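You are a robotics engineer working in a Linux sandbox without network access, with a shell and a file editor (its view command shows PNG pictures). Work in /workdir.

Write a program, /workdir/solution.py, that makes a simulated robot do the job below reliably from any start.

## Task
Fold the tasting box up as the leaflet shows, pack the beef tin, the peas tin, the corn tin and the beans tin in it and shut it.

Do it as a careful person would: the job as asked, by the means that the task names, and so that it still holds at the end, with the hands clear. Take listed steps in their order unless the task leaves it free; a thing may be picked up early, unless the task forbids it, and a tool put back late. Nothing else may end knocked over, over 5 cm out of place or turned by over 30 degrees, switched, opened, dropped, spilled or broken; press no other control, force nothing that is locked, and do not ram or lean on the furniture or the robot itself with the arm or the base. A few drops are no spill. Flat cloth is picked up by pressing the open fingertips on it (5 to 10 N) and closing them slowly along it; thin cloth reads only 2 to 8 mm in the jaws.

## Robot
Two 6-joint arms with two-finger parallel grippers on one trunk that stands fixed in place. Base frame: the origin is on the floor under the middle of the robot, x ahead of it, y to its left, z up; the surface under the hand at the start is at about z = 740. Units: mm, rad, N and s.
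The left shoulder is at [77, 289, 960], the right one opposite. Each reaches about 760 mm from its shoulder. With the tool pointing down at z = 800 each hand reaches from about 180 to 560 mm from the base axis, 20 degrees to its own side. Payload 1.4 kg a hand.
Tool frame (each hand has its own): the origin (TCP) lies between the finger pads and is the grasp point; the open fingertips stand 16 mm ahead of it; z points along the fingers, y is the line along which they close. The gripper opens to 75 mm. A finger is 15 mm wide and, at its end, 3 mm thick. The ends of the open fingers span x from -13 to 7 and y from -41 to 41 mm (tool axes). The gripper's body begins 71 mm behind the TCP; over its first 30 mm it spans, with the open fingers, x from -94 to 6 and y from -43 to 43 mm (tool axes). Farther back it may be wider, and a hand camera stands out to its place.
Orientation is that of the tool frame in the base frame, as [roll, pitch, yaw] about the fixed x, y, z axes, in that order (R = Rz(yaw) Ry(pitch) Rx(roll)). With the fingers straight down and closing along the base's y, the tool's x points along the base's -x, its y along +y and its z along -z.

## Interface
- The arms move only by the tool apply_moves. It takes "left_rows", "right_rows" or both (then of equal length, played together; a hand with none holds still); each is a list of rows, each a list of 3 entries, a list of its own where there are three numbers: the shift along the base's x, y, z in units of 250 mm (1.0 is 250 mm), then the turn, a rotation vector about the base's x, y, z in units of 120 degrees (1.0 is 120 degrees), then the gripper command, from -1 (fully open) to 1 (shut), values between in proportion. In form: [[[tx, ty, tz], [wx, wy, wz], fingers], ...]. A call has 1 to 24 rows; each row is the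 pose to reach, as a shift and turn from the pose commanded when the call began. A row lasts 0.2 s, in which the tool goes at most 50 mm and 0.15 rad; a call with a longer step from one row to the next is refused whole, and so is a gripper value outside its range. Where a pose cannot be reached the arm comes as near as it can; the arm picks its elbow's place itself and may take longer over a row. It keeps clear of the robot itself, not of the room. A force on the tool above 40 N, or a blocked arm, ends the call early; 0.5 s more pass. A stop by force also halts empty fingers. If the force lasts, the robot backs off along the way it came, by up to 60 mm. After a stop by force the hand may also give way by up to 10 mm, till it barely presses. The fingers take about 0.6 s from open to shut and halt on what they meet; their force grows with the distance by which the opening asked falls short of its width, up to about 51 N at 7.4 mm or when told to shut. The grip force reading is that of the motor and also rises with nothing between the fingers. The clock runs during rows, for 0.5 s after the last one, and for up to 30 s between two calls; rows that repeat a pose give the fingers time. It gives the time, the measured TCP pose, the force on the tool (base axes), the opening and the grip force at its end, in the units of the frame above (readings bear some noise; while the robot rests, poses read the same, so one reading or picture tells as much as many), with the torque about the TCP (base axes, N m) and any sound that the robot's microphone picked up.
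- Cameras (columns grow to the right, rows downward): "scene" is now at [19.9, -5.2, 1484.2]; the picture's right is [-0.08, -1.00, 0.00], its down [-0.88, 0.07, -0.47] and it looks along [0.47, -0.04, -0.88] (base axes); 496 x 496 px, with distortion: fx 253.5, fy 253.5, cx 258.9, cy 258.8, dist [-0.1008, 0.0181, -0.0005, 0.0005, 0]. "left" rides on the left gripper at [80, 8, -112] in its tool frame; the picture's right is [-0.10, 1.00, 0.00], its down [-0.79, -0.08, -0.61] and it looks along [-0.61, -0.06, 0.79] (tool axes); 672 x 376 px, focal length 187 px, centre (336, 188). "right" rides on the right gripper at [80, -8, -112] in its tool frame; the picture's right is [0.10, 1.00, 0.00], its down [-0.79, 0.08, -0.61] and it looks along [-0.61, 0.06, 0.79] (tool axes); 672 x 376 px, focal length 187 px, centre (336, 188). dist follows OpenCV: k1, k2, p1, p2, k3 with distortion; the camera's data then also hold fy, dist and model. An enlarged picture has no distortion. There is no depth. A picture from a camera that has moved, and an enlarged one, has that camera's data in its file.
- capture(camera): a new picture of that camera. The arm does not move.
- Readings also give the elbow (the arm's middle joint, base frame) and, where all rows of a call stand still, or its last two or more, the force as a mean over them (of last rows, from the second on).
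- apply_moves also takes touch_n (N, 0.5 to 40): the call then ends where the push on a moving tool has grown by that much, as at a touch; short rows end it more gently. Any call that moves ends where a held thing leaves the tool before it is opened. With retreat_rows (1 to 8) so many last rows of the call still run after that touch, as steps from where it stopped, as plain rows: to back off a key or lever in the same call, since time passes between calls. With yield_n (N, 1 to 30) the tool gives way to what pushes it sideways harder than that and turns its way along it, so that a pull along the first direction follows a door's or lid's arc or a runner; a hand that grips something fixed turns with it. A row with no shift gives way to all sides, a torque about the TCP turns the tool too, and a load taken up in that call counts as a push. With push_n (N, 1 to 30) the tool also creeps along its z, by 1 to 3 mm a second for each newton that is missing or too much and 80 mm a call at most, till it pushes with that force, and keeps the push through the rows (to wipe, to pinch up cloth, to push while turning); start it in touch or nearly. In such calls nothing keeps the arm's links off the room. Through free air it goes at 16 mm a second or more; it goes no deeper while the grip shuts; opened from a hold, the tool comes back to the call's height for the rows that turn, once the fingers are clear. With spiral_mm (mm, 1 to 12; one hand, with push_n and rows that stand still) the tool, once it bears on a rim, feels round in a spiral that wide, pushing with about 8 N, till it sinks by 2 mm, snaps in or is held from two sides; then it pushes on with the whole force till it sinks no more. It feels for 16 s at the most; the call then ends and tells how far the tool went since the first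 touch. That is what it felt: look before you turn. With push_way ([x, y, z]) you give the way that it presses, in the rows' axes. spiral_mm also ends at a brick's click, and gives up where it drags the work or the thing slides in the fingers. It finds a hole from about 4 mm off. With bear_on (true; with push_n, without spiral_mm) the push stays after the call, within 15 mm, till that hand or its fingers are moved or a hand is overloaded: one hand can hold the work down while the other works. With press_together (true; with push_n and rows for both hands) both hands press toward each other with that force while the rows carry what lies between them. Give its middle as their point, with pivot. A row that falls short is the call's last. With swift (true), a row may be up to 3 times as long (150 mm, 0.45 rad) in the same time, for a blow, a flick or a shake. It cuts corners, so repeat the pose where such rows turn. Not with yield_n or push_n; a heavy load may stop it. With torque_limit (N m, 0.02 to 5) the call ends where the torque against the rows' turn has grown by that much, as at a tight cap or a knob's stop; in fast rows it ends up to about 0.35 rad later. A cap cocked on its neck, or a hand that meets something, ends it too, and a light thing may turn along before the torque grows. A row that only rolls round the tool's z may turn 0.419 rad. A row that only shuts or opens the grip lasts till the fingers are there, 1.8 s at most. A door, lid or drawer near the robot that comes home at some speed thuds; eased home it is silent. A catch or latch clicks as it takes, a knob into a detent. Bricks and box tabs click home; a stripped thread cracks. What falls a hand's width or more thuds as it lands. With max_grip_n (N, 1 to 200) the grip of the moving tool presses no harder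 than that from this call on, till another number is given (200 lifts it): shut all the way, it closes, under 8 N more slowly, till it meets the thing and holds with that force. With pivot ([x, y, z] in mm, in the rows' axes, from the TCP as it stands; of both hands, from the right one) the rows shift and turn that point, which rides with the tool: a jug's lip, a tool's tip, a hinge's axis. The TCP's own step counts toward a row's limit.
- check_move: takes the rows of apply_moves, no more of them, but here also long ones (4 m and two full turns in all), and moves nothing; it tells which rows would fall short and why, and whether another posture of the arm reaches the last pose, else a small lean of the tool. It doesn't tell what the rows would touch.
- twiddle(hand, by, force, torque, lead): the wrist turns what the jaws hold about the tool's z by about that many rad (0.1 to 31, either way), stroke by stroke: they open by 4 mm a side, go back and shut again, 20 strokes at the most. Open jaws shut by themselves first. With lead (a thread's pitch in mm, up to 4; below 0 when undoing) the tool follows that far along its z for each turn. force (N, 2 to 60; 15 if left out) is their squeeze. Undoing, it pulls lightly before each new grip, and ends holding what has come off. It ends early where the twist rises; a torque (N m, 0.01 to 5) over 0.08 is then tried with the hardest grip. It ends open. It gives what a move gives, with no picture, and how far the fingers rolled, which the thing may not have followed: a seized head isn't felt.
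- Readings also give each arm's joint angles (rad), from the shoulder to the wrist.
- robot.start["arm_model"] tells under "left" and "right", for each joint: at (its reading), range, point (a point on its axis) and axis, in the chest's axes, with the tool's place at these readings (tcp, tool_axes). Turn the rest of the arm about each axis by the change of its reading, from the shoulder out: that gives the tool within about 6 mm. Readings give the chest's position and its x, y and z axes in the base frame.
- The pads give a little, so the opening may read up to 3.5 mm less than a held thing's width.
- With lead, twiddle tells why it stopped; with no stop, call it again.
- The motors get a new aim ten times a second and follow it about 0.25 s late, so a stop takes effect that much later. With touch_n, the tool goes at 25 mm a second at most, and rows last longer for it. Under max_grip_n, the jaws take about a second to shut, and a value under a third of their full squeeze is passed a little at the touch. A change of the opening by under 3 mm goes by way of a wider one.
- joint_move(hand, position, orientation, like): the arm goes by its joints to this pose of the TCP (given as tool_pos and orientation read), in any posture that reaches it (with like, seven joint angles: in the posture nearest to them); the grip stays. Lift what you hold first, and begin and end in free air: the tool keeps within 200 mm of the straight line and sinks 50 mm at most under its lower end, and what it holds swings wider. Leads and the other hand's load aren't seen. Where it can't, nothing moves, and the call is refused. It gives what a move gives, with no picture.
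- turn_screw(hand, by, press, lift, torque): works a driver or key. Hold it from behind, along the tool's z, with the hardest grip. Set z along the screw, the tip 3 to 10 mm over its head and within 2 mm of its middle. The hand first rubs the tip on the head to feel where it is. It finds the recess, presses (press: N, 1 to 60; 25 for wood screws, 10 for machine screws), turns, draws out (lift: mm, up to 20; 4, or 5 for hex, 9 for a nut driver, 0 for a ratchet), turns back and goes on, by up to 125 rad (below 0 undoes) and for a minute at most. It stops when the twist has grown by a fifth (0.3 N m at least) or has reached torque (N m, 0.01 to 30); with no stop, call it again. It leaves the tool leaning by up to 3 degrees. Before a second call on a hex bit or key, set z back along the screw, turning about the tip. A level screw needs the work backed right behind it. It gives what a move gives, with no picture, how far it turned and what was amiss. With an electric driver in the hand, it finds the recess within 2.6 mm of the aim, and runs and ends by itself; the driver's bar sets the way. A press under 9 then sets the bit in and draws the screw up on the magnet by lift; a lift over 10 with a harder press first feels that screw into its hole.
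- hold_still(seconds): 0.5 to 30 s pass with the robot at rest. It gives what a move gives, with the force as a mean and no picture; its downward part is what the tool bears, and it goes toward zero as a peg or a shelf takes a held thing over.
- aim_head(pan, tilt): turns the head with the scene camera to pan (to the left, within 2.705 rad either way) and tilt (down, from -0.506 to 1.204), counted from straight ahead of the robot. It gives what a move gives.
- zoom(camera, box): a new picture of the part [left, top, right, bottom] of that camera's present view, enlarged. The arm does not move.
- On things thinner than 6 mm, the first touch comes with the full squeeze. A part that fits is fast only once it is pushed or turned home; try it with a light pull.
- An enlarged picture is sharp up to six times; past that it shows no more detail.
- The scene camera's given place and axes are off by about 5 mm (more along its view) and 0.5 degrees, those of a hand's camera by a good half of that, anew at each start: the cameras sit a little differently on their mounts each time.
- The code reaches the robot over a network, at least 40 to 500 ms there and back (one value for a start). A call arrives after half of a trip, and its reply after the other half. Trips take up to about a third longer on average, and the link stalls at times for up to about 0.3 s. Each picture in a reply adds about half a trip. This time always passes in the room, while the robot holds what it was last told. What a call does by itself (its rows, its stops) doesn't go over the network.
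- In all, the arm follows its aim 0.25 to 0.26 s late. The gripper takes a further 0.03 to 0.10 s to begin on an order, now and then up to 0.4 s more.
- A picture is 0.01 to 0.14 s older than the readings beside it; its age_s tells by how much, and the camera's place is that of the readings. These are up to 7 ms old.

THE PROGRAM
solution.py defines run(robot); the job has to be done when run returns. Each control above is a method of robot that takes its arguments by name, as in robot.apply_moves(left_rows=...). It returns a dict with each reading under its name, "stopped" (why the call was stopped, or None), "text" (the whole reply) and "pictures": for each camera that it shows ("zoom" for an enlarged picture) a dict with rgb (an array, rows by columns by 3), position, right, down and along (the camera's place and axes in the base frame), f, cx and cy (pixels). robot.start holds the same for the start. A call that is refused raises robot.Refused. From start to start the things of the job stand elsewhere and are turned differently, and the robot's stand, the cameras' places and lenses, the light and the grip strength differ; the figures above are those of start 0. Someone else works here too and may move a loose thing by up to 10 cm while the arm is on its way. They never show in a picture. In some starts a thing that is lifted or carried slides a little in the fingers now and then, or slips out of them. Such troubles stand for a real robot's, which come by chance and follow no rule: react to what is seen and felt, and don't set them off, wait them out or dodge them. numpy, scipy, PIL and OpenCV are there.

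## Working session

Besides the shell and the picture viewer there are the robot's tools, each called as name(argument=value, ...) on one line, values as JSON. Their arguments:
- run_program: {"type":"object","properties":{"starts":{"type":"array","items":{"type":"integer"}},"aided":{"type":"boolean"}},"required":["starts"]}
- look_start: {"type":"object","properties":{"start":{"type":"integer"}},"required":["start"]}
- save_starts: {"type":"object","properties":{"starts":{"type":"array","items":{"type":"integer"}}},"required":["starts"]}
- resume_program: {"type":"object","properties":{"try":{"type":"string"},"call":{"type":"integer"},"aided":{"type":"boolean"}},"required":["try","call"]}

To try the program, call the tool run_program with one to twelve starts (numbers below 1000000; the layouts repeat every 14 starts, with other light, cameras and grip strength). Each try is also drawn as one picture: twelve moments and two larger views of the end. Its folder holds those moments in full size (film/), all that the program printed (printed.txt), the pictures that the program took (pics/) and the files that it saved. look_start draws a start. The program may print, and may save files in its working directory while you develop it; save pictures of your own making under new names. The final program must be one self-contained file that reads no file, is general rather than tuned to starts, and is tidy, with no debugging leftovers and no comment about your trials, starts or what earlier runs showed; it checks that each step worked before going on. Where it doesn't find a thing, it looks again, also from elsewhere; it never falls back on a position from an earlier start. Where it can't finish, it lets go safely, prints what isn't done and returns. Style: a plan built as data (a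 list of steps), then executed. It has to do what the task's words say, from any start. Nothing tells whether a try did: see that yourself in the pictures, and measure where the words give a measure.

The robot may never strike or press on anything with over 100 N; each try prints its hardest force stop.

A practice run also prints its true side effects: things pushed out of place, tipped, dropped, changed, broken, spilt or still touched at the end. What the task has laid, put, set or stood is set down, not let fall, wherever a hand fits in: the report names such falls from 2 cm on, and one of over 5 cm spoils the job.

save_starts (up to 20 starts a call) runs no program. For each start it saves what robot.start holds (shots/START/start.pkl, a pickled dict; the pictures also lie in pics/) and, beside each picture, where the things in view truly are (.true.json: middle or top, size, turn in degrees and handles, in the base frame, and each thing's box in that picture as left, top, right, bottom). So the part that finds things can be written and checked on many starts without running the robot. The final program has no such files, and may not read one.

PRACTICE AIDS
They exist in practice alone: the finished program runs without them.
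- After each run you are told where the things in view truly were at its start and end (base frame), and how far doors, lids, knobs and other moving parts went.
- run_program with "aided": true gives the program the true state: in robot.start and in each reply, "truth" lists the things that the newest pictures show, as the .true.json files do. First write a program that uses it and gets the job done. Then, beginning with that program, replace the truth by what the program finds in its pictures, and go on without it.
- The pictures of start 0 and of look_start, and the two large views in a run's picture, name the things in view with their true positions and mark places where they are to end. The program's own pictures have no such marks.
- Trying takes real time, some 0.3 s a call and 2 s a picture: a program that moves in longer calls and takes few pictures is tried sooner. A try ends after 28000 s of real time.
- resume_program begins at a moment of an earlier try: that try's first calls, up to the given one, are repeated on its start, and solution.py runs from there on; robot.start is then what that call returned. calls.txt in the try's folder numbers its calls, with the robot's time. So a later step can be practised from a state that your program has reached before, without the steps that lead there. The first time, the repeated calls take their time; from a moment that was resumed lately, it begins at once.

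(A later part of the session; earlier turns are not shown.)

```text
truly, at the end (base frame, mm): tasting box middle [324.0, 6.0, 741.0], turned -89.0 degrees; beef tin middle [360.0, 45.0, 753.0], turned -89.0 degrees; peas tin middle [297.0, 46.0, 753.0], turned 90.0 degrees; beans tin middle [304.0, -31.0, 753.0], turned 90.0 degrees; cup bracket middle [559.0, -605.0, 744.0], turned -90.0 degrees; tasting box right lid wing middle [329.0, -75.0, 786.0], turned to 91.8 degrees (shut 90.0, open 0.0); tasting box left lid wing middle [326.0, 87.0, 786.0], turned to 94.2 degrees (shut 90.0, open 0.0); tasting box right side middle [326.0, -81.0, 765.0], turned to 89.3 degrees (shut 90.0, open 0.0); tasting box left side middle [323.0, 93.0, 765.0], turned to 89.2 degrees (shut 90.0, open 0.0); catch beaker middle [616.0, -490.0, 779.0], turned -90.0 degrees; tasting box right front ear middle [254.0, -53.0, 765.0], turned to 89.6 degrees (shut 90.0, open 0.0); tasting box left front ear middle [252.0, 63.0, 765.0], turned to 89.6 degrees (shut 90.0, open 0.0); tasting box left back ear middle [394.0, 68.0, 765.0], turned to 89.3 degrees (shut 90.0, open 0.0); tasting box right back ear middle [396.0, -53.0, 765.0], turned to 89.3 degrees (shut 90.0, open 0.0)
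truly, parts that move: tasting box right front ear turns from 90 (shut) to 0 (open) degrees: -0 at the start, -38.5 to 133.3 on the way, 89.6 at the end; tasting box wall top turns from 90 (shut) to 0 (open) degrees: -0 at the start, -0 to 98.6 on the way, 89.9 at the end; tasting box front wall turns from 90 (shut) to 0 (open) degrees: -0 at the start, -0 to 90.7 on the way, 89.4 at the end; tasting box inner wall turns from 90 (shut) to 0 (open) degrees: 0 at the start, 0 to 107.4 on the way, 89.2 at the end; tasting box right side turns from 90 (shut) to 0 (open) degrees: 0 at the start, 0 to 149.8 on the way, 89.3 at the end; tasting box left front ear turns from 90 (shut) to 0 (open) degrees: -0 at the start, -21.5 to 133.4 on the way, 89.6 at the end; tasting box left side turns from 90 (shut) to 0 (open) degrees: 0 at the start, 0 to 144.5 on the way, 89.2 at the end; tasting box right back ear turns from 90 (shut) to 0 (open) degrees: 0 at the start, -38.5 to 172.1 on the way, 89.3 at the end
shut the lid: the box is not seen in the shape it should have
The box is folded, packed and shut.

start 21: the program ran to its end; ended at 1743 s after 1239 calls; force stops 0; side effects: none; picture: runs/073_start21/film.png
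truly, at the start (base frame, mm): tasting box middle [300.0, 17.0, 741.0], turned -74.0 degrees; beef tin middle [255.0, 240.0, 750.0], turned -165.0 degrees; tasting box inside top [302.0, 17.0, 743.0], turned -74.0 degrees; peas tin middle [360.0, 355.0, 750.0], turned 27.0 degrees; corn tin middle [300.0, -200.0, 750.0], turned -30.0 degrees; beans tin middle [518.0, -156.0, 750.0], turned 48.0 degrees; tasting box left back ear middle [364.0, 149.0, 741.0], turned to 0.0 degrees (shut 90.0, open 0.0); tasting box left side middle [270.0, 123.0, 741.0], turned to 0.0 degrees (shut 90.0, open 0.0); tasting box left lid wing middle [459.0, 166.0, 741.0], turned to 0.0 degrees (shut 90.0, open 0.0); tasting box back wall middle [394.0, 44.0, 741.0], turned to -0.0 degrees (shut 90.0, open 0.0); tasting box right front ear middle [234.0, -116.0, 741.0], turned to -0.0 degrees (shut 90.0, open 0.0); tasting box right side middle [330.0, -89.0, 741.0], turned to 0.0 degrees (shut 90.0, open 0.0); tasting box front wall middle [206.0, -10.0, 741.0], turned to -0.0 degrees (shut 90.0, open 0.0); tasting box lid middle [483.0, 69.0, 741.0], turned to 0.0 degrees (shut 90.0, open 0.0); tasting box wall top middle [180.0, -17.0, 741.0], turned to -0.0 degrees (shut 90.0, open 0.0); tasting box left front ear middle [174.0, 96.0, 741.0], turned to -0.0 degrees (shut 90.0, open 0.0)
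truly, at the end (base frame, mm): tasting box middle [345.0, -6.0, 741.0], turned -89.0 degrees; beef tin middle [387.0, 30.0, 753.0], turned 91.0 degrees; tasting box inside top [346.0, -6.0, 743.0], turned -89.0 degrees; peas tin middle [318.0, 31.0, 753.0], turned -89.0 degrees; beans tin middle [320.0, -44.0, 753.0], turned 91.0 degrees; cup bracket middle [509.0, -605.0, 744.0], turned -90.0 degrees; catch beaker middle [566.0, -490.0, 779.0], turned -90.0 degrees; tasting box right side middle [346.0, -93.0, 765.0], turned to 89.6 degrees (shut 90.0, open 0.0); tasting box right lid wing middle [351.0, -88.0, 769.0], turned to 91.5 degrees (shut 90.0, open 0.0); tasting box left side middle [343.0, 80.0, 765.0], turned to 89.6 degrees (shut 90.0, open 0.0); tasting box right front ear middle [275.0, -65.0, 765.0], turned to 89.6 degrees (shut 90.0, open 0.0); tasting box left lid wing middle [348.0, 73.0, 769.0], turned to 99.5 degrees (shut 90.0, open 0.0); tasting box left front ear middle [273.0, 50.0, 765.0], turned to 89.6 degrees (shut 90.0, open 0.0); tasting box right back ear middle [417.0, -65.0, 765.0], turned to 90.0 degrees (shut 90.0, open 0.0); stand leg middle [681.0, -470.0, 813.0], turned 90.0 degrees; tasting box left back ear middle [415.0, 55.0, 765.0], turned to 89.5 degrees (shut 90.0, open 0.0)
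truly, parts that move: tasting box left back ear turns from 90 (shut) to 0 (open) degrees: 0 at the start, -39.4 to 172.1 on the way, 89.5 at the end; tasting box left side turns from 90 (shut) to 0 (open) degrees: 0 at the start, 0 to 149.9 on the way, 89.6 at the end; tasting box left lid wing turns from 90 (shut) to 0 (open) degrees: 0 at the start, 0 to 172 on the way, 99.5 at the end; tasting box back wall turns from 90 (shut) to 0 (open) degrees: -0 at the start, -1.3 to 90.5 on the way, 87.5 at the end; tasting box right front ear turns from 90 (shut) to 0 (open) degrees: -0 at the start, -27.9 to 134.3 on the way, 89.6 at the end; tasting box right side turns from 90 (shut) to 0 (open) degrees: 0 at the start, 0 to 146.7 on the way, 89.6 at the end; tasting box front wall turns from 90 (shut) to 0 (open) degrees: -0 at the start, -0 to 90.7 on the way, 89.4 at the end; tasting box lid turns from 90 (shut) to 0 (open) degrees: 0 at the start, -1.5 to 94.1 on the way, 94.1 at the end
The box is folded, packed and shut.

start 22: the program ran to its end; ended at 1914 s after 1460 calls; force stops 1, the hardest at 41 N; side effects: none; picture: runs/073_start22/film.png
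truly, at the start (base frame, mm): tasting box middle [424.0, 60.0, 741.0], turned -120.0 degrees; beef tin middle [556.0, 295.0, 750.0], turned -176.0 degrees; tasting box inside top [425.0, 59.0, 743.0], turned -120.0 degrees; peas tin middle [413.0, 386.0, 750.0], turned -164.0 degrees; corn tin middle [317.0, -182.0, 750.0], turned 77.0 degrees; beans tin middle [485.0, -217.0, 750.0], turned 159.0 degrees; tasting box right side middle [369.0, -36.0, 741.0], turned to 0.0 degrees (shut 90.0, open 0.0); tasting box inner wall middle [293.0, 135.0, 741.0], turned to 0.0 degrees (shut 90.0, open 0.0); tasting box wall top middle [316.0, 121.0, 741.0], turned to -0.0 degrees (shut 90.0, open 0.0); tasting box right front ear middle [283.0, 14.0, 741.0], turned to -0.0 degrees (shut 90.0, open 0.0); tasting box front wall middle [339.0, 108.0, 741.0], turned to -0.0 degrees (shut 90.0, open 0.0); tasting box right back ear middle [454.0, -84.0, 741.0], turned to 0.0 degrees (shut 90.0, open 0.0); tasting box left front ear middle [392.0, 205.0, 741.0], turned to -0.0 degrees (shut 90.0, open 0.0); tasting box left side middle [479.0, 155.0, 741.0], turned to 0.0 degrees (shut 90.0, open 0.0); tasting box back wall middle [509.0, 11.0, 741.0], turned to -0.0 degrees (shut 90.0, open 0.0); tasting box right lid wing middle [542.0, -123.0, 741.0], turned to 0.0 degrees (shut 90.0, open 0.0)
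truly, at the end (base frame, mm): tasting box middle [376.0, -266.0, 741.0], turned -62.0 degrees; beef tin middle [394.0, -215.0, 753.0], turned 117.0 degrees; tasting box inside top [377.0, -265.0, 743.0], turned -62.0 degrees; peas tin middle [337.0, -242.0, 753.0], turned 119.0 degrees; corn tin middle [426.0, -277.0, 753.0], turned 118.0 degrees; beans tin middle [375.0, -325.0, 753.0], turned -62.0 degrees; tasting box wall top middle [313.0, -300.0, 789.0], turned to 87.3 degrees (shut 90.0, open 0.0); tasting box front wall middle [310.0, -302.0, 765.0], turned to 89.4 degrees (shut 90.0, open 0.0); tasting box inner wall middle [317.0, -298.0, 766.0], turned to 91.8 degrees (shut 90.0, open 0.0); tasting box right side middle [417.0, -342.0, 765.0], turned to 89.0 degrees (shut 90.0, open 0.0); tasting box right back ear middle [466.0, -286.0, 765.0], turned to 92.8 degrees (shut 90.0, open 0.0); tasting box left side middle [334.0, -190.0, 765.0], turned to 89.9 degrees (shut 90.0, open 0.0); tasting box right lid wing middle [518.0, -282.0, 847.0], turned to 91.4 degrees (shut 90.0, open 0.0); tasting box lid flap middle [502.0, -198.0, 916.0], turned to 66.1 degrees (shut 90.0, open 0.0); tasting box back wall middle [456.0, -222.0, 757.0], turned to 42.1 degrees (shut 90.0, open 0.0); tasting box left back ear middle [408.0, -180.0, 765.0], turned to 92.3 degrees (shut 90.0, open 0.0)
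truly, parts that move: tasting box right side turns from 90 (shut) to 0 (open) degrees: 0 at the start, 0 to 147.7 on the way, 89 at the end; tasting box inner wall turns from 90 (shut) to 0 (open) degrees: 0 at the start, 0 to 106.2 on the way, 91.8 at the end; tasting box wall top turns from 90 (shut) to 0 (open) degrees: -0 at the start, -0 to 92.5 on the way, 87.3 at the end; tasting box right front ear turns from 90 (shut) to 0 (open) degrees: -0 at the start, -30.6 to 133.7 on the way, 89.6 at the end; tasting box front wall turns from 90 (shut) to 0 (open) degrees: -0 at the start, -0.1 to 90.6 on the way, 89.4 at the end; tasting box right back ear turns from 90 (shut) to 0 (open) degrees: 0 at the start, -30.6 to 172 on the way, 92.8 at the end; tasting box left front ear turns from 90 (shut) to 0 (open) degrees: -0 at the start, -46.3 to 132.7 on the way, 89.6 at the end; tasting box left side turns from 90 (shut) to 0 (open) degrees: 0 at the start, 0 to 151.8 on the way, 89.9 at the end
raise the back wall: stopped in row 4 (left hand): the force on the tool passed its limit at 41 N (the readings are from after the stop); the commanded pose is now the measured one
shut the lid: a hand did not get where it was sent
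while withdrawing: a hand did not get where it was sent
shut the lid: the peas tin has been moved
shut the lid: the box is not seen in the shape it should have
shut the lid: the box and the tins will not stay where they are slid
shut the lid: the box is not seen in the shape it should have
Not done: shut the lid

start 23: the program ran to its end; ended at 1837 s after 1487 calls; force stops 0; side effects: none; picture: runs/073_start23/film.png
truly, at the start (base frame, mm): tasting box middle [453.0, 103.0, 741.0], turned -79.0 degrees; beef tin middle [384.0, 313.0, 750.0], turned 84.0 degrees; tasting box inside top [455.0, 104.0, 743.0], turned -79.0 degrees; peas tin middle [579.0, 364.0, 750.0], turned 95.0 degrees; corn tin middle [381.0, -211.0, 750.0], turned 140.0 degrees; beans tin middle [677.0, -216.0, 750.0], turned -61.0 degrees; tasting box left front ear middle [335.0, 193.0, 741.0], turned to -0.0 degrees (shut 90.0, open 0.0); tasting box inner wall middle [305.0, 76.0, 741.0], turned to -0.0 degrees (shut 90.0, open 0.0); tasting box wall top middle [331.0, 80.0, 741.0], turned to -0.0 degrees (shut 90.0, open 0.0); tasting box front wall middle [357.0, 85.0, 741.0], turned to -0.0 degrees (shut 90.0, open 0.0); tasting box left side middle [433.0, 212.0, 741.0], turned to 0.0 degrees (shut 90.0, open 0.0); tasting box right front ear middle [375.0, -23.0, 741.0], turned to -0.0 degrees (shut 90.0, open 0.0); tasting box right side middle [473.0, -5.0, 741.0], turned to 0.0 degrees (shut 90.0, open 0.0); tasting box left back ear middle [528.0, 229.0, 741.0], turned to 0.0 degrees (shut 90.0, open 0.0); tasting box back wall middle [549.0, 121.0, 741.0], turned to -0.0 degrees (shut 90.0, open 0.0); tasting box right back ear middle [569.0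, 13.0, 741.0], turned to 0.0 degrees (shut 90.0, open 0.0)
truly, at the end (base frame, mm): tasting box middle [335.0, 2.0, 741.0], turned -76.0 degrees; beef tin middle [366.0, 44.0, 753.0], turned -76.0 degrees; tasting box inside top [337.0, 2.0, 743.0], turned -76.0 degrees; peas tin middle [305.0, 30.0, 753.0], turned -76.0 degrees; corn tin middle [379.0, -26.0, 753.0], turned -77.0 degrees; beans tin middle [318.0, -44.0, 753.0], turned 104.0 degrees; tasting box left lid wing middle [417.0, 104.0, 850.0], turned to 95.9 degrees (shut 90.0, open 0.0); tasting box left side middle [315.0, 86.0, 765.0], turned to 89.0 degrees (shut 90.0, open 0.0); tasting box right side middle [356.0, -82.0, 765.0], turned to 89.2 degrees (shut 90.0, open 0.0); tasting box left back ear middle [390.0, 77.0, 765.0], turned to 90.0 degrees (shut 90.0, open 0.0); tasting box right lid wing middle [455.0, -53.0, 850.0], turned to 90.0 degrees (shut 90.0, open 0.0); tasting box wall top middle [266.0, -15.0, 789.0], turned to 87.0 degrees (shut 90.0, open 0.0); tasting box front wall middle [263.0, -16.0, 765.0], turned to 89.4 degrees (shut 90.0, open 0.0)
truly, parts that move: tasting box left front ear turns from 90 (shut) to 0 (open) degrees: -0 at the start, -29.4 to 131.2 on the way, 89.6 at the end; tasting box inner wall turns from 90 (shut) to 0 (open) degrees: -0 at the start, -0 to 108.6 on the way, 92.1 at the end; tasting box wall top turns from 90 (shut) to 0 (open) degrees: -0 at the start, -0 to 95.6 on the way, 87 at the end; tasting box front wall turns from 90 (shut) to 0 (open) degrees: -0 at the start, -0.1 to 90.6 on the way, 89.4 at the end; tasting box left side turns from 90 (shut) to 0 (open) degrees: 0 at the start, 0 to 147.4 on the way, 89 at the end;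 tasting box right front ear turns from 90 (shut) to 0 (open) degrees: -0 at the start, -22.2 to 130.5 on the way, 89.6 at the end; tasting box right side turns from 90 (shut) to 0 (open) degrees: 0 at the start, 0 to 144.6 on the way, 89.2 at the end; tasting box left back ear turns from 90 (shut) to 0 (open) degrees: 0 at the start, -29.4 to 172.1 on the way, 90 at the end
fold the tuck flap: the finger has missed the lid's end
shut the lid: the lid has slipped off the finger
shut the lid: the lid has slipped off the finger
shut the lid: the box is not seen in the shape it should have
shut the lid: the box is not seen in the shape it should have
Not done: shut the lid

start 24: the program ran to its end; ended at 1258 s after 1230 calls; force stops 0; side effects: none; picture: runs/073_start24/film.png
truly, at the start (base frame, mm): tasting box middle [403.0, 40.0, 741.0], turned -86.0 degrees; beef tin middle [214.0, 257.0, 750.0], turned 88.0 degrees; tasting box inside top [405.0, 40.0, 743.0], turned -86.0 degrees; peas tin middle [488.0, 292.0, 750.0], turned 14.0 degrees; corn tin middle [229.0, -272.0, 750.0], turned -59.0 degrees; beans tin middle [345.0, -193.0, 750.0], turned -159.0 degrees; tasting box right front ear middle [311.0, -77.0, 741.0], turned to -0.0 degrees (shut 90.0, open 0.0); tasting box left side middle [396.0, 150.0, 741.0], turned to 0.0 degrees (shut 90.0, open 0.0); tasting box left front ear middle [296.0, 143.0, 741.0], turned to -0.0 degrees (shut 90.0, open 0.0); tasting box right side middle [410.0, -70.0, 741.0], turned to 0.0 degrees (shut 90.0, open 0.0); tasting box front wall middle [306.0, 33.0, 741.0], turned to -0.0 degrees (shut 90.0, open 0.0); tasting box wall top middle [279.0, 32.0, 741.0], turned to -0.0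 degrees (shut 90.0, open 0.0); tasting box inner wall middle [252.0, 30.0, 741.0], turned to 0.0 degrees (shut 90.0, open 0.0); tasting box left back ear middle [493.0, 156.0, 741.0], turned to 0.0 degrees (shut 90.0, open 0.0); tasting box right back ear middle [507.0, -63.0, 741.0], turned to 0.0 degrees (shut 90.0, open 0.0); tasting box back wall middle [501.0, 47.0, 741.0], turned to -0.0 degrees (shut 90.0, open 0.0)
truly, at the end (base frame, mm): tasting box middle [343.0, -7.0, 741.0], turned -90.0 degrees; beef tin middle [381.0, 28.0, 753.0], turned 89.0 degrees; tasting box inside top [344.0, -7.0, 743.0], turned -90.0 degrees; peas tin middle [317.0, 31.0, 753.0], turned -90.0 degrees; cup bracket middle [509.0, -605.0, 744.0], turned -90.0 degrees; catch beaker middle [566.0, -490.0, 779.0], turned -90.0 degrees; tasting box right side middle [343.0, -94.0, 765.0], turned to 89.5 degrees (shut 90.0, open 0.0); tasting box right lid wing middle [348.0, -89.0, 769.0], turned to 90.9 degrees (shut 90.0, open 0.0); tasting box left side middle [342.0, 80.0, 765.0], turned to 89.5 degrees (shut 90.0, open 0.0); tasting box right front ear middle [272.0, -65.0, 765.0], turned to 89.6 degrees (shut 90.0, open 0.0); tasting box left lid wing middle [347.0, 73.0, 769.0], turned to 95.0 degrees (shut 90.0, open 0.0); tasting box left front ear middle [271.0, 50.0, 765.0], turned to 89.6 degrees (shut 90.0, open 0.0); tasting box right back ear middle [414.0, -67.0, 765.0], turned to 89.6 degrees (shut 90.0, open 0.0); stand leg middle [681.0, -470.0, 813.0], turned 90.0 degrees; tasting box left back ear middle [413.0, 54.0, 765.0], turned to 89.4 degrees (shut 90.0, open 0.0)
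truly, parts that move: tasting box right front ear turns from 90 (shut) to 0 (open) degrees: -0 at the start, -28 to 132.8 on the way, 89.6 at the end; tasting box left side turns from 90 (shut) to 0 (open) degrees: 0 at the start, -0.1 to 147.7 on the way, 89.5 at the end; tasting box left front ear turns from 90 (shut) to 0 (open) degrees: -0 at the start, -30.2 to 131.7 on the way, 89.6 at the end; tasting box right side turns from 90 (shut) to 0 (open) degrees: 0 at the start, 0 to 147 on the way, 89.5 at the end; tasting box front wall turns from 90 (shut) to 0 (open) degrees: -0 at the start, -0.1 to 90.7 on the way, 89.4 at the end; tasting box wall top turns from 90 (shut) to 0 (open) degrees: -0 at the start, -0 to 91.8 on the way, 84.9 at the end; tasting box inner wall turns from 90 (shut) to 0 (open) degrees: 0 at the start, 0 to 109.9 on the way, 94.2 at the end; tasting box left back ear turns from 90 (shut) to 0 (open) degrees: 0 at the start, -30.2 to 172 on the way, 89.4 at the end
The box is folded, packed and shut.

start 26: the program ran to its end; ended at 1443 s after 1359 calls; force stops 0; side effects: none; picture: runs/073_start26/film.png
truly, at the start (base frame, mm): tasting box middle [359.0, -40.0, 741.0], turned -122.0 degrees; beef tin middle [302.0, 225.0, 750.0], turned 123.0 degrees; tasting box inside top [361.0, -41.0, 743.0], turned -122.0 degrees; peas tin middle [208.0, 166.0, 750.0], turned -20.0 degrees; corn tin middle [252.0, -241.0, 750.0], turned -32.0 degrees; beans tin middle [357.0, -262.0, 750.0], turned 116.0 degrees; tasting box left front ear middle [332.0, 106.0, 741.0], turned to -0.0 degrees (shut 90.0, open 0.0); tasting box right back ear middle [384.0, -185.0, 741.0], turned to 0.0 degrees (shut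 90.0, open 0.0); tasting box right side middle [302.0, -134.0, 741.0], turned to 0.0 degrees (shut 90.0, open 0.0); tasting box front wall middle [276.0, 11.0, 741.0], turned to -0.0 degrees (shut 90.0, open 0.0); tasting box left side middle [417.0, 53.0, 741.0], turned to 0.0 degrees (shut 90.0, open 0.0); tasting box wall top middle [253.0, 25.0, 741.0], turned to -0.0 degrees (shut 90.0, open 0.0); tasting box inner wall middle [231.0, 39.0, 741.0], turned to 0.0 degrees (shut 90.0, open 0.0); tasting box back wall middle [443.0, -92.0, 741.0], turned to -0.0 degrees (shut 90.0, open 0.0); tasting box right lid wing middle [472.0, -227.0, 741.0], turned to 0.0 degrees (shut 90.0, open 0.0); tasting box right front ear middle [217.0, -82.0, 741.0], turned to -0.0 degrees (shut 90.0, open 0.0)
truly, at the end (base frame, mm): tasting box middle [345.0, -19.0, 741.0], turned -88.0 degrees; beef tin middle [386.0, 19.0, 753.0], turned 91.0 degrees; tasting box inside top [346.0, -19.0, 743.0], turned -88.0 degrees; peas tin middle [320.0, 18.0, 753.0], turned -89.0 degrees; catch beaker middle [566.0, -540.0, 779.0], turned -90.0 degrees; cup bracket middle [509.0, -655.0, 744.0], turned -90.0 degrees; tasting box right side middle [347.0, -105.0, 765.0], turned to 90.1 degrees (shut 90.0, open 0.0); tasting box right lid wing middle [352.0, -100.0, 768.0], turned to 92.7 degrees (shut 90.0, open 0.0); tasting box right front ear middle [275.0, -78.0, 765.0], turned to 89.6 degrees (shut 90.0, open 0.0); tasting box left side middle [342.0, 68.0, 765.0], turned to 89.7 degrees (shut 90.0, open 0.0); tasting box left lid wing middle [347.0, 63.0, 768.0], turned to 91.7 degrees (shut 90.0, open 0.0); tasting box left front ear middle [272.0, 37.0, 765.0], turned to 89.6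 degrees (shut 90.0, open 0.0); tasting box right back ear middle [417.0, -77.0, 765.0], turned to 89.4 degrees (shut 90.0, open 0.0); tasting box wall top middle [274.0, -21.0, 789.0], turned to 87.2 degrees (shut 90.0, open 0.0); stand leg middle [681.0, -520.0, 813.0], turned 90.0 degrees
truly, parts that move: tasting box left front ear turns from 90 (shut) to 0 (open) degrees: -0 at the start, -26.7 to 131.3 on the way, 89.6 at the end; tasting box right back ear turns from 90 (shut) to 0 (open) degrees: 0 at the start, -42.8 to 172 on the way, 89.4 at the end; tasting box right side turns from 90 (shut) to 0 (open) degrees: 0 at the start, 0 to 150.7 on the way, 90.1 at the end; tasting box front wall turns from 90 (shut) to 0 (open) degrees: -0 at the start, -0 to 90.7 on the way, 89.4 at the end; tasting box left side turns from 90 (shut) to 0 (open) degrees: 0 at the start, 0 to 146.3 on the way, 89.7 at the end; tasting box wall top turns from 90 (shut) to 0 (open) degrees: -0 at the start, -0.1 to 95.3 on the way, 87.2 at the end; tasting box inner wall turns from 90 (shut) to 0 (open) degrees: 0 at the start, 0 to 108.4 on the way, 91.9 at the end; tasting box back wall turns from 90 (shut) to 0 (open) degrees: -0 at the start, -2.6 to 90.5 on the way, 87.5 at the end
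The box is folded, packed and shut.

start 27: the program ran to its end; ended at 1363 s after 1316 calls; force stops 0; side effects: none; picture: runs/073_start27/film.png
truly, at the start (base frame, mm): tasting box middle [389.0, 119.0, 741.0], turned -105.0 degrees; beef tin middle [508.0, 312.0, 750.0], turned 40.0 degrees; tasting box inside top [391.0, 118.0, 743.0], turned -105.0 degrees; peas tin middle [366.0, 428.0, 750.0], turned -174.0 degrees; corn tin middle [270.0, -157.0, 750.0], turned 98.0 degrees; beans tin middle [354.0, -122.0, 750.0], turned 0.0 degrees; tasting box right front ear middle [265.0, 38.0, 741.0], turned to -0.0 degrees (shut 90.0, open 0.0); tasting box right side middle [361.0, 12.0, 741.0], turned to 0.0 degrees (shut 90.0, open 0.0); tasting box front wall middle [295.0, 144.0, 741.0], turned to -0.0 degrees (shut 90.0, open 0.0); tasting box wall top middle [269.0, 150.0, 741.0], turned to -0.0 degrees (shut 90.0, open 0.0); tasting box inner wall middle [243.0, 157.0, 741.0], turned to 0.0 degrees (shut 90.0, open 0.0); tasting box right back ear middle [455.0, -12.0, 741.0], turned to 0.0 degrees (shut 90.0, open 0.0); tasting box back wall middle [484.0, 94.0, 741.0], turned to -0.0 degrees (shut 90.0, open 0.0); tasting box left front ear middle [320.0, 251.0, 741.0], turned to -0.0 degrees (shut 90.0, open 0.0); tasting box left side middle [417.0, 225.0, 741.0], turned to 0.0 degrees (shut 90.0, open 0.0); tasting box right lid wing middle [551.0, -27.0, 741.0], turned to 0.0 degrees (shut 90.0, open 0.0)
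truly, at the end (base frame, mm): tasting box middle [346.0, -2.0, 741.0], turned -91.0 degrees; beef tin middle [387.0, 32.0, 753.0], turned -90.0 degrees; peas tin middle [320.0, 38.0, 753.0], turned 88.0 degrees; beans tin middle [320.0, -38.0, 753.0], turned 88.0 degrees; cup bracket middle [559.0, -555.0, 744.0], turned -90.0 degrees; tasting box left side middle [348.0, 84.0, 765.0], turned to 89.3 degrees (shut 90.0, open 0.0); catch beaker middle [616.0, -440.0, 779.0], turned -90.0 degrees; tasting box left lid wing middle [352.0, 77.0, 770.0], turned to 99.6 degrees (shut 90.0, open 0.0); tasting box right side middle [344.0, -89.0, 765.0], turned to 89.3 degrees (shut 90.0, open 0.0); tasting box right lid wing middle [348.0, -84.0, 770.0], turned to 90.5 degrees (shut 90.0, open 0.0); tasting box left front ear middle [276.0, 57.0, 765.0], turned to 89.6 degrees (shut 90.0, open 0.0); tasting box right front ear middle [273.0, -58.0, 765.0], turned to 89.6 degrees (shut 90.0, open 0.0); tasting box left back ear middle [418.0, 56.0, 765.0], turned to 89.4 degrees (shut 90.0, open 0.0); tasting box right back ear middle [415.0, -64.0, 765.0], turned to 89.6 degrees (shut 90.0, open 0.0)
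truly, parts that move: tasting box right front ear turns from 90 (shut) to 0 (open) degrees: -0 at the start, -19.7 to 134 on the way, 89.6 at the end; tasting box right side turns from 90 (shut) to 0 (open) degrees: 0 at the start, 0 to 143.7 on the way, 89.3 at the end; tasting box front wall turns from 90 (shut) to 0 (open) degrees: -0 at the start, -0 to 90.6 on the way, 89.4 at the end; tasting box wall top turns from 90 (shut) to 0 (open) degrees: -0 at the start, -0 to 96 on the way, 88.3 at the end; tasting box inner wall turns from 90 (shut) to 0 (open) degrees: 0 at the start, 0 to 108.3 on the way, 90.9 at the end; tasting box right back ear turns from 90 (shut) to 0 (open) degrees: 0 at the start, -19.7 to 172 on the way, 89.6 at the end; tasting box back wall turns from 90 (shut) to 0 (open) degrees: -0 at the start, -0.3 to 90.5 on the way, 87.4 at the end; tasting box left front ear turns from 90 (shut) to 0 (open) degrees: -0 at the start, -44 to 136.7 on the way, 89.6 at the end
pack the corn tin: stopped in row 14 (right hand): the held thing left the tool; the commanded pose is now the measured one
shut the lid: the lid has slipped off the finger
shut the lid: the lid has slipped off the finger
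The box is folded, packed and shut.
```

```bash
cd /workdir; for d in runs/073_start*; do echo "## $d: $(grep -c SHORT $d/log.txt) short"; grep -h "^!!\|^END" $d/log.txt | cut -c1-210; done
```

```text
## runs/073_start14: 0 short
!! shut the lid: the lid has slipped off the finger
!! shut the lid: the box is not seen in the shape it should have
!! The box is folded, packed and shut.
END call 1253, 2421 s real {'RS': 89, 'RBE': 89, 'RFE': 90, 'RW': 92, 'LFE': 90, 'IW': 90, 'WT': 89, 'FW': 89, 'LS': 89, 'LBE': 89, 'BW': 86, 'LW': 95, 'LID': 83, 'TK': 92}
## runs/073_start15: 0 short
!! roll the inner wall down into its slots: stopped in row 2 (right hand): the force on the tool passed its limit at 42 N (the readings are from after the stop); the commanded pose is now the measured one
!! roll the inner wall down into its slots: stopped in row 3 (right hand): the force on the tool passed its limit at 43 N (the readings are from after the stop); the commanded pose is now the measured one
!! Not done: roll the inner wall down into its slots; fold the lid's right wing; fold the lid's left wing; raise the back wall; fold the tuck flap; pack the beef tin; pack the peas tin; pack the corn tin; pack 
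END call 903, 1923 s real {'RFE': 83, 'RS': 85, 'RBE': 93, 'LFE': 81, 'LS': 83, 'FW': 49, 'WT': 48, 'IW': 64, 'LBE': 86, 'LW': 0, 'BW': 0, 'LID': 0, 'TK': 0, 'RW': 1}
## runs/073_start17: 1 short
!! fold the tuck flap: a hand did not get where it was sent
!! pack the peas tin: the tin has come down on something
!! shut the lid: the lid has slipped off the finger
!! shut the lid: the lid has slipped off the finger
!! shut the lid: a hand did not get where it was sent
!! while withdrawing: a hand did not get where it was sent
!! Not done: shut the lid
END call 1289, 2057 s real {'LFE': 90, 'LS': 89, 'LBE': 90, 'IW': 92, 'WT': 87, 'FW': 89, 'RFE': 90, 'RS': 89, 'BW': 44, 'LW': 96, 'LID': 28, 'RBE': 91, 'RW': 89, 'TK': 64}
## runs/073_start18: 0 short
!! The box is folded, packed and shut.
END call 1229, 2092 s real {'RS': 90, 'RBE': 89, 'RFE': 90, 'RW': 92, 'LFE': 90, 'IW': 90, 'WT': 89, 'FW': 89, 'LS': 90, 'LBE': 89, 'BW': 88, 'LW': 95, 'LID': 95, 'TK': 84}
## runs/073_start19: 0 short
!! raise the back wall: stopped in row 4 (left hand): the force on the tool passed its limit at 45 N (the readings are from after the stop); the commanded pose is now the measured one
!! shut the lid: the box is not seen in the shape it should have
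!! The box is folded, packed and shut.
END call 1230, 2421 s real {'RFE': 90, 'RS': 90, 'LFE': 90, 'RBE': 90, 'LS': 89, 'LBE': 89, 'FW': 89, 'WT': 89, 'IW': 90, 'BW': 86, 'LW': 97, 'LID': 80, 'TK': 92, 'RW': 91}
## runs/073_start20: 0 short
!! shut the lid: the box is not seen in the shape it should have
!! The box is folded, packed and shut.
END call 1433, 2425 s real {'RFE': 90, 'LBE': 89, 'LS': 89, 'IW': 89, 'LW': 94, 'WT': 90, 'RS': 89, 'LFE': 90, 'BW': 86, 'LID': 82, 'FW': 89, 'RBE': 89, 'TK': 92, 'RW': 92}
## runs/073_start21: 0 short
!! The box is folded, packed and shut.
END call 1239, 2591 s real {'LBE': 90, 'LS': 90, 'RFE': 90, 'LW': 100, 'LFE': 90, 'RS': 90, 'BW': 88, 'LID': 94, 'TK': 86, 'RW': 92, 'RBE': 90, 'FW': 89, 'WT': 90, 'IW': 89}
## runs/073_start22: 0 short
!! raise the back wall: stopped in row 4 (left hand): the force on the tool passed its limit at 41 N (the readings are from after the stop); the commanded pose is now the measured one
!! shut the lid: a hand did not get where it was sent
!! while withdrawing: a hand did not get where it was sent
!! shut the lid: the peas tin has been moved
!! shut the lid: the box is not seen in the shape it should have
!! shut the lid: the box and the tins will not stay where they are slid
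!! shut the lid: the box is not seen in the shape it should have
!! Not done: shut the lid
END call 1460, 2813 s real {'LFE': 90, 'IW': 92, 'WT': 87, 'FW': 89, 'LS': 90, 'RBE': 93, 'LBE': 92, 'BW': 42, 'RFE': 90, 'RS': 89, 'LW': 103, 'LID': 28, 'RW': 91, 'TK': 66}
## runs/073_start23: 0 short
!! fold the tuck flap: the finger has missed the lid's end
!! shut the lid: the lid has slipped off the finger
!! shut the lid: the lid has slipped off the finger
!! shut the lid: the box is not seen in the shape it should have
!! shut the lid: the box is not seen in the shape it should have
!! Not done: shut the lid
END call 1487, 2723 s real {'LFE': 90, 'LS': 89, 'LBE': 90, 'IW': 92, 'WT': 87, 'FW': 89, 'BW': 47, 'RS': 89, 'RFE': 90, 'LW': 96, 'RBE': 90, 'LID': 31, 'RW': 90, 'TK': 65}
## runs/073_start24: 0 short
!! The box is folded, packed and shut.
END call 1230, 2085 s real {'LFE': 90, 'LS': 90, 'RFE': 90, 'LBE': 89, 'RS': 90, 'WT': 85, 'IW': 94, 'FW': 89, 'BW': 87, 'LW': 95, 'LID': 94, 'RBE': 90, 'TK': 86, 'RW': 91}
## runs/073_start26: 0 short
!! The box is folded, packed and shut.
END call 1359, 2367 s real {'RBE': 89, 'RS': 90, 'RW': 93, 'LFE': 90, 'RFE': 90, 'IW': 92, 'BW': 88, 'WT': 87, 'LS': 90, 'LBE': 90, 'FW': 89, 'LW': 92, 'LID': 95, 'TK': 85}
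## runs/073_start27: 0 short
!! pack the corn tin: stopped in row 14 (right hand): the held thing left the tool; the commanded pose is now the measured one
!! shut the lid: the lid has slipped off the finger
!! shut the lid: the lid has slipped off the finger
!! The box is folded, packed and shut.
END call 1316, 2082 s real {'LFE': 90, 'LS': 89, 'IW': 91, 'WT': 88, 'FW': 89, 'LBE': 89, 'RFE': 90, 'BW': 87, 'RS': 89, 'LW': 100, 'RBE': 90, 'LID': 93, 'TK': 86, 'RW': 90}
```

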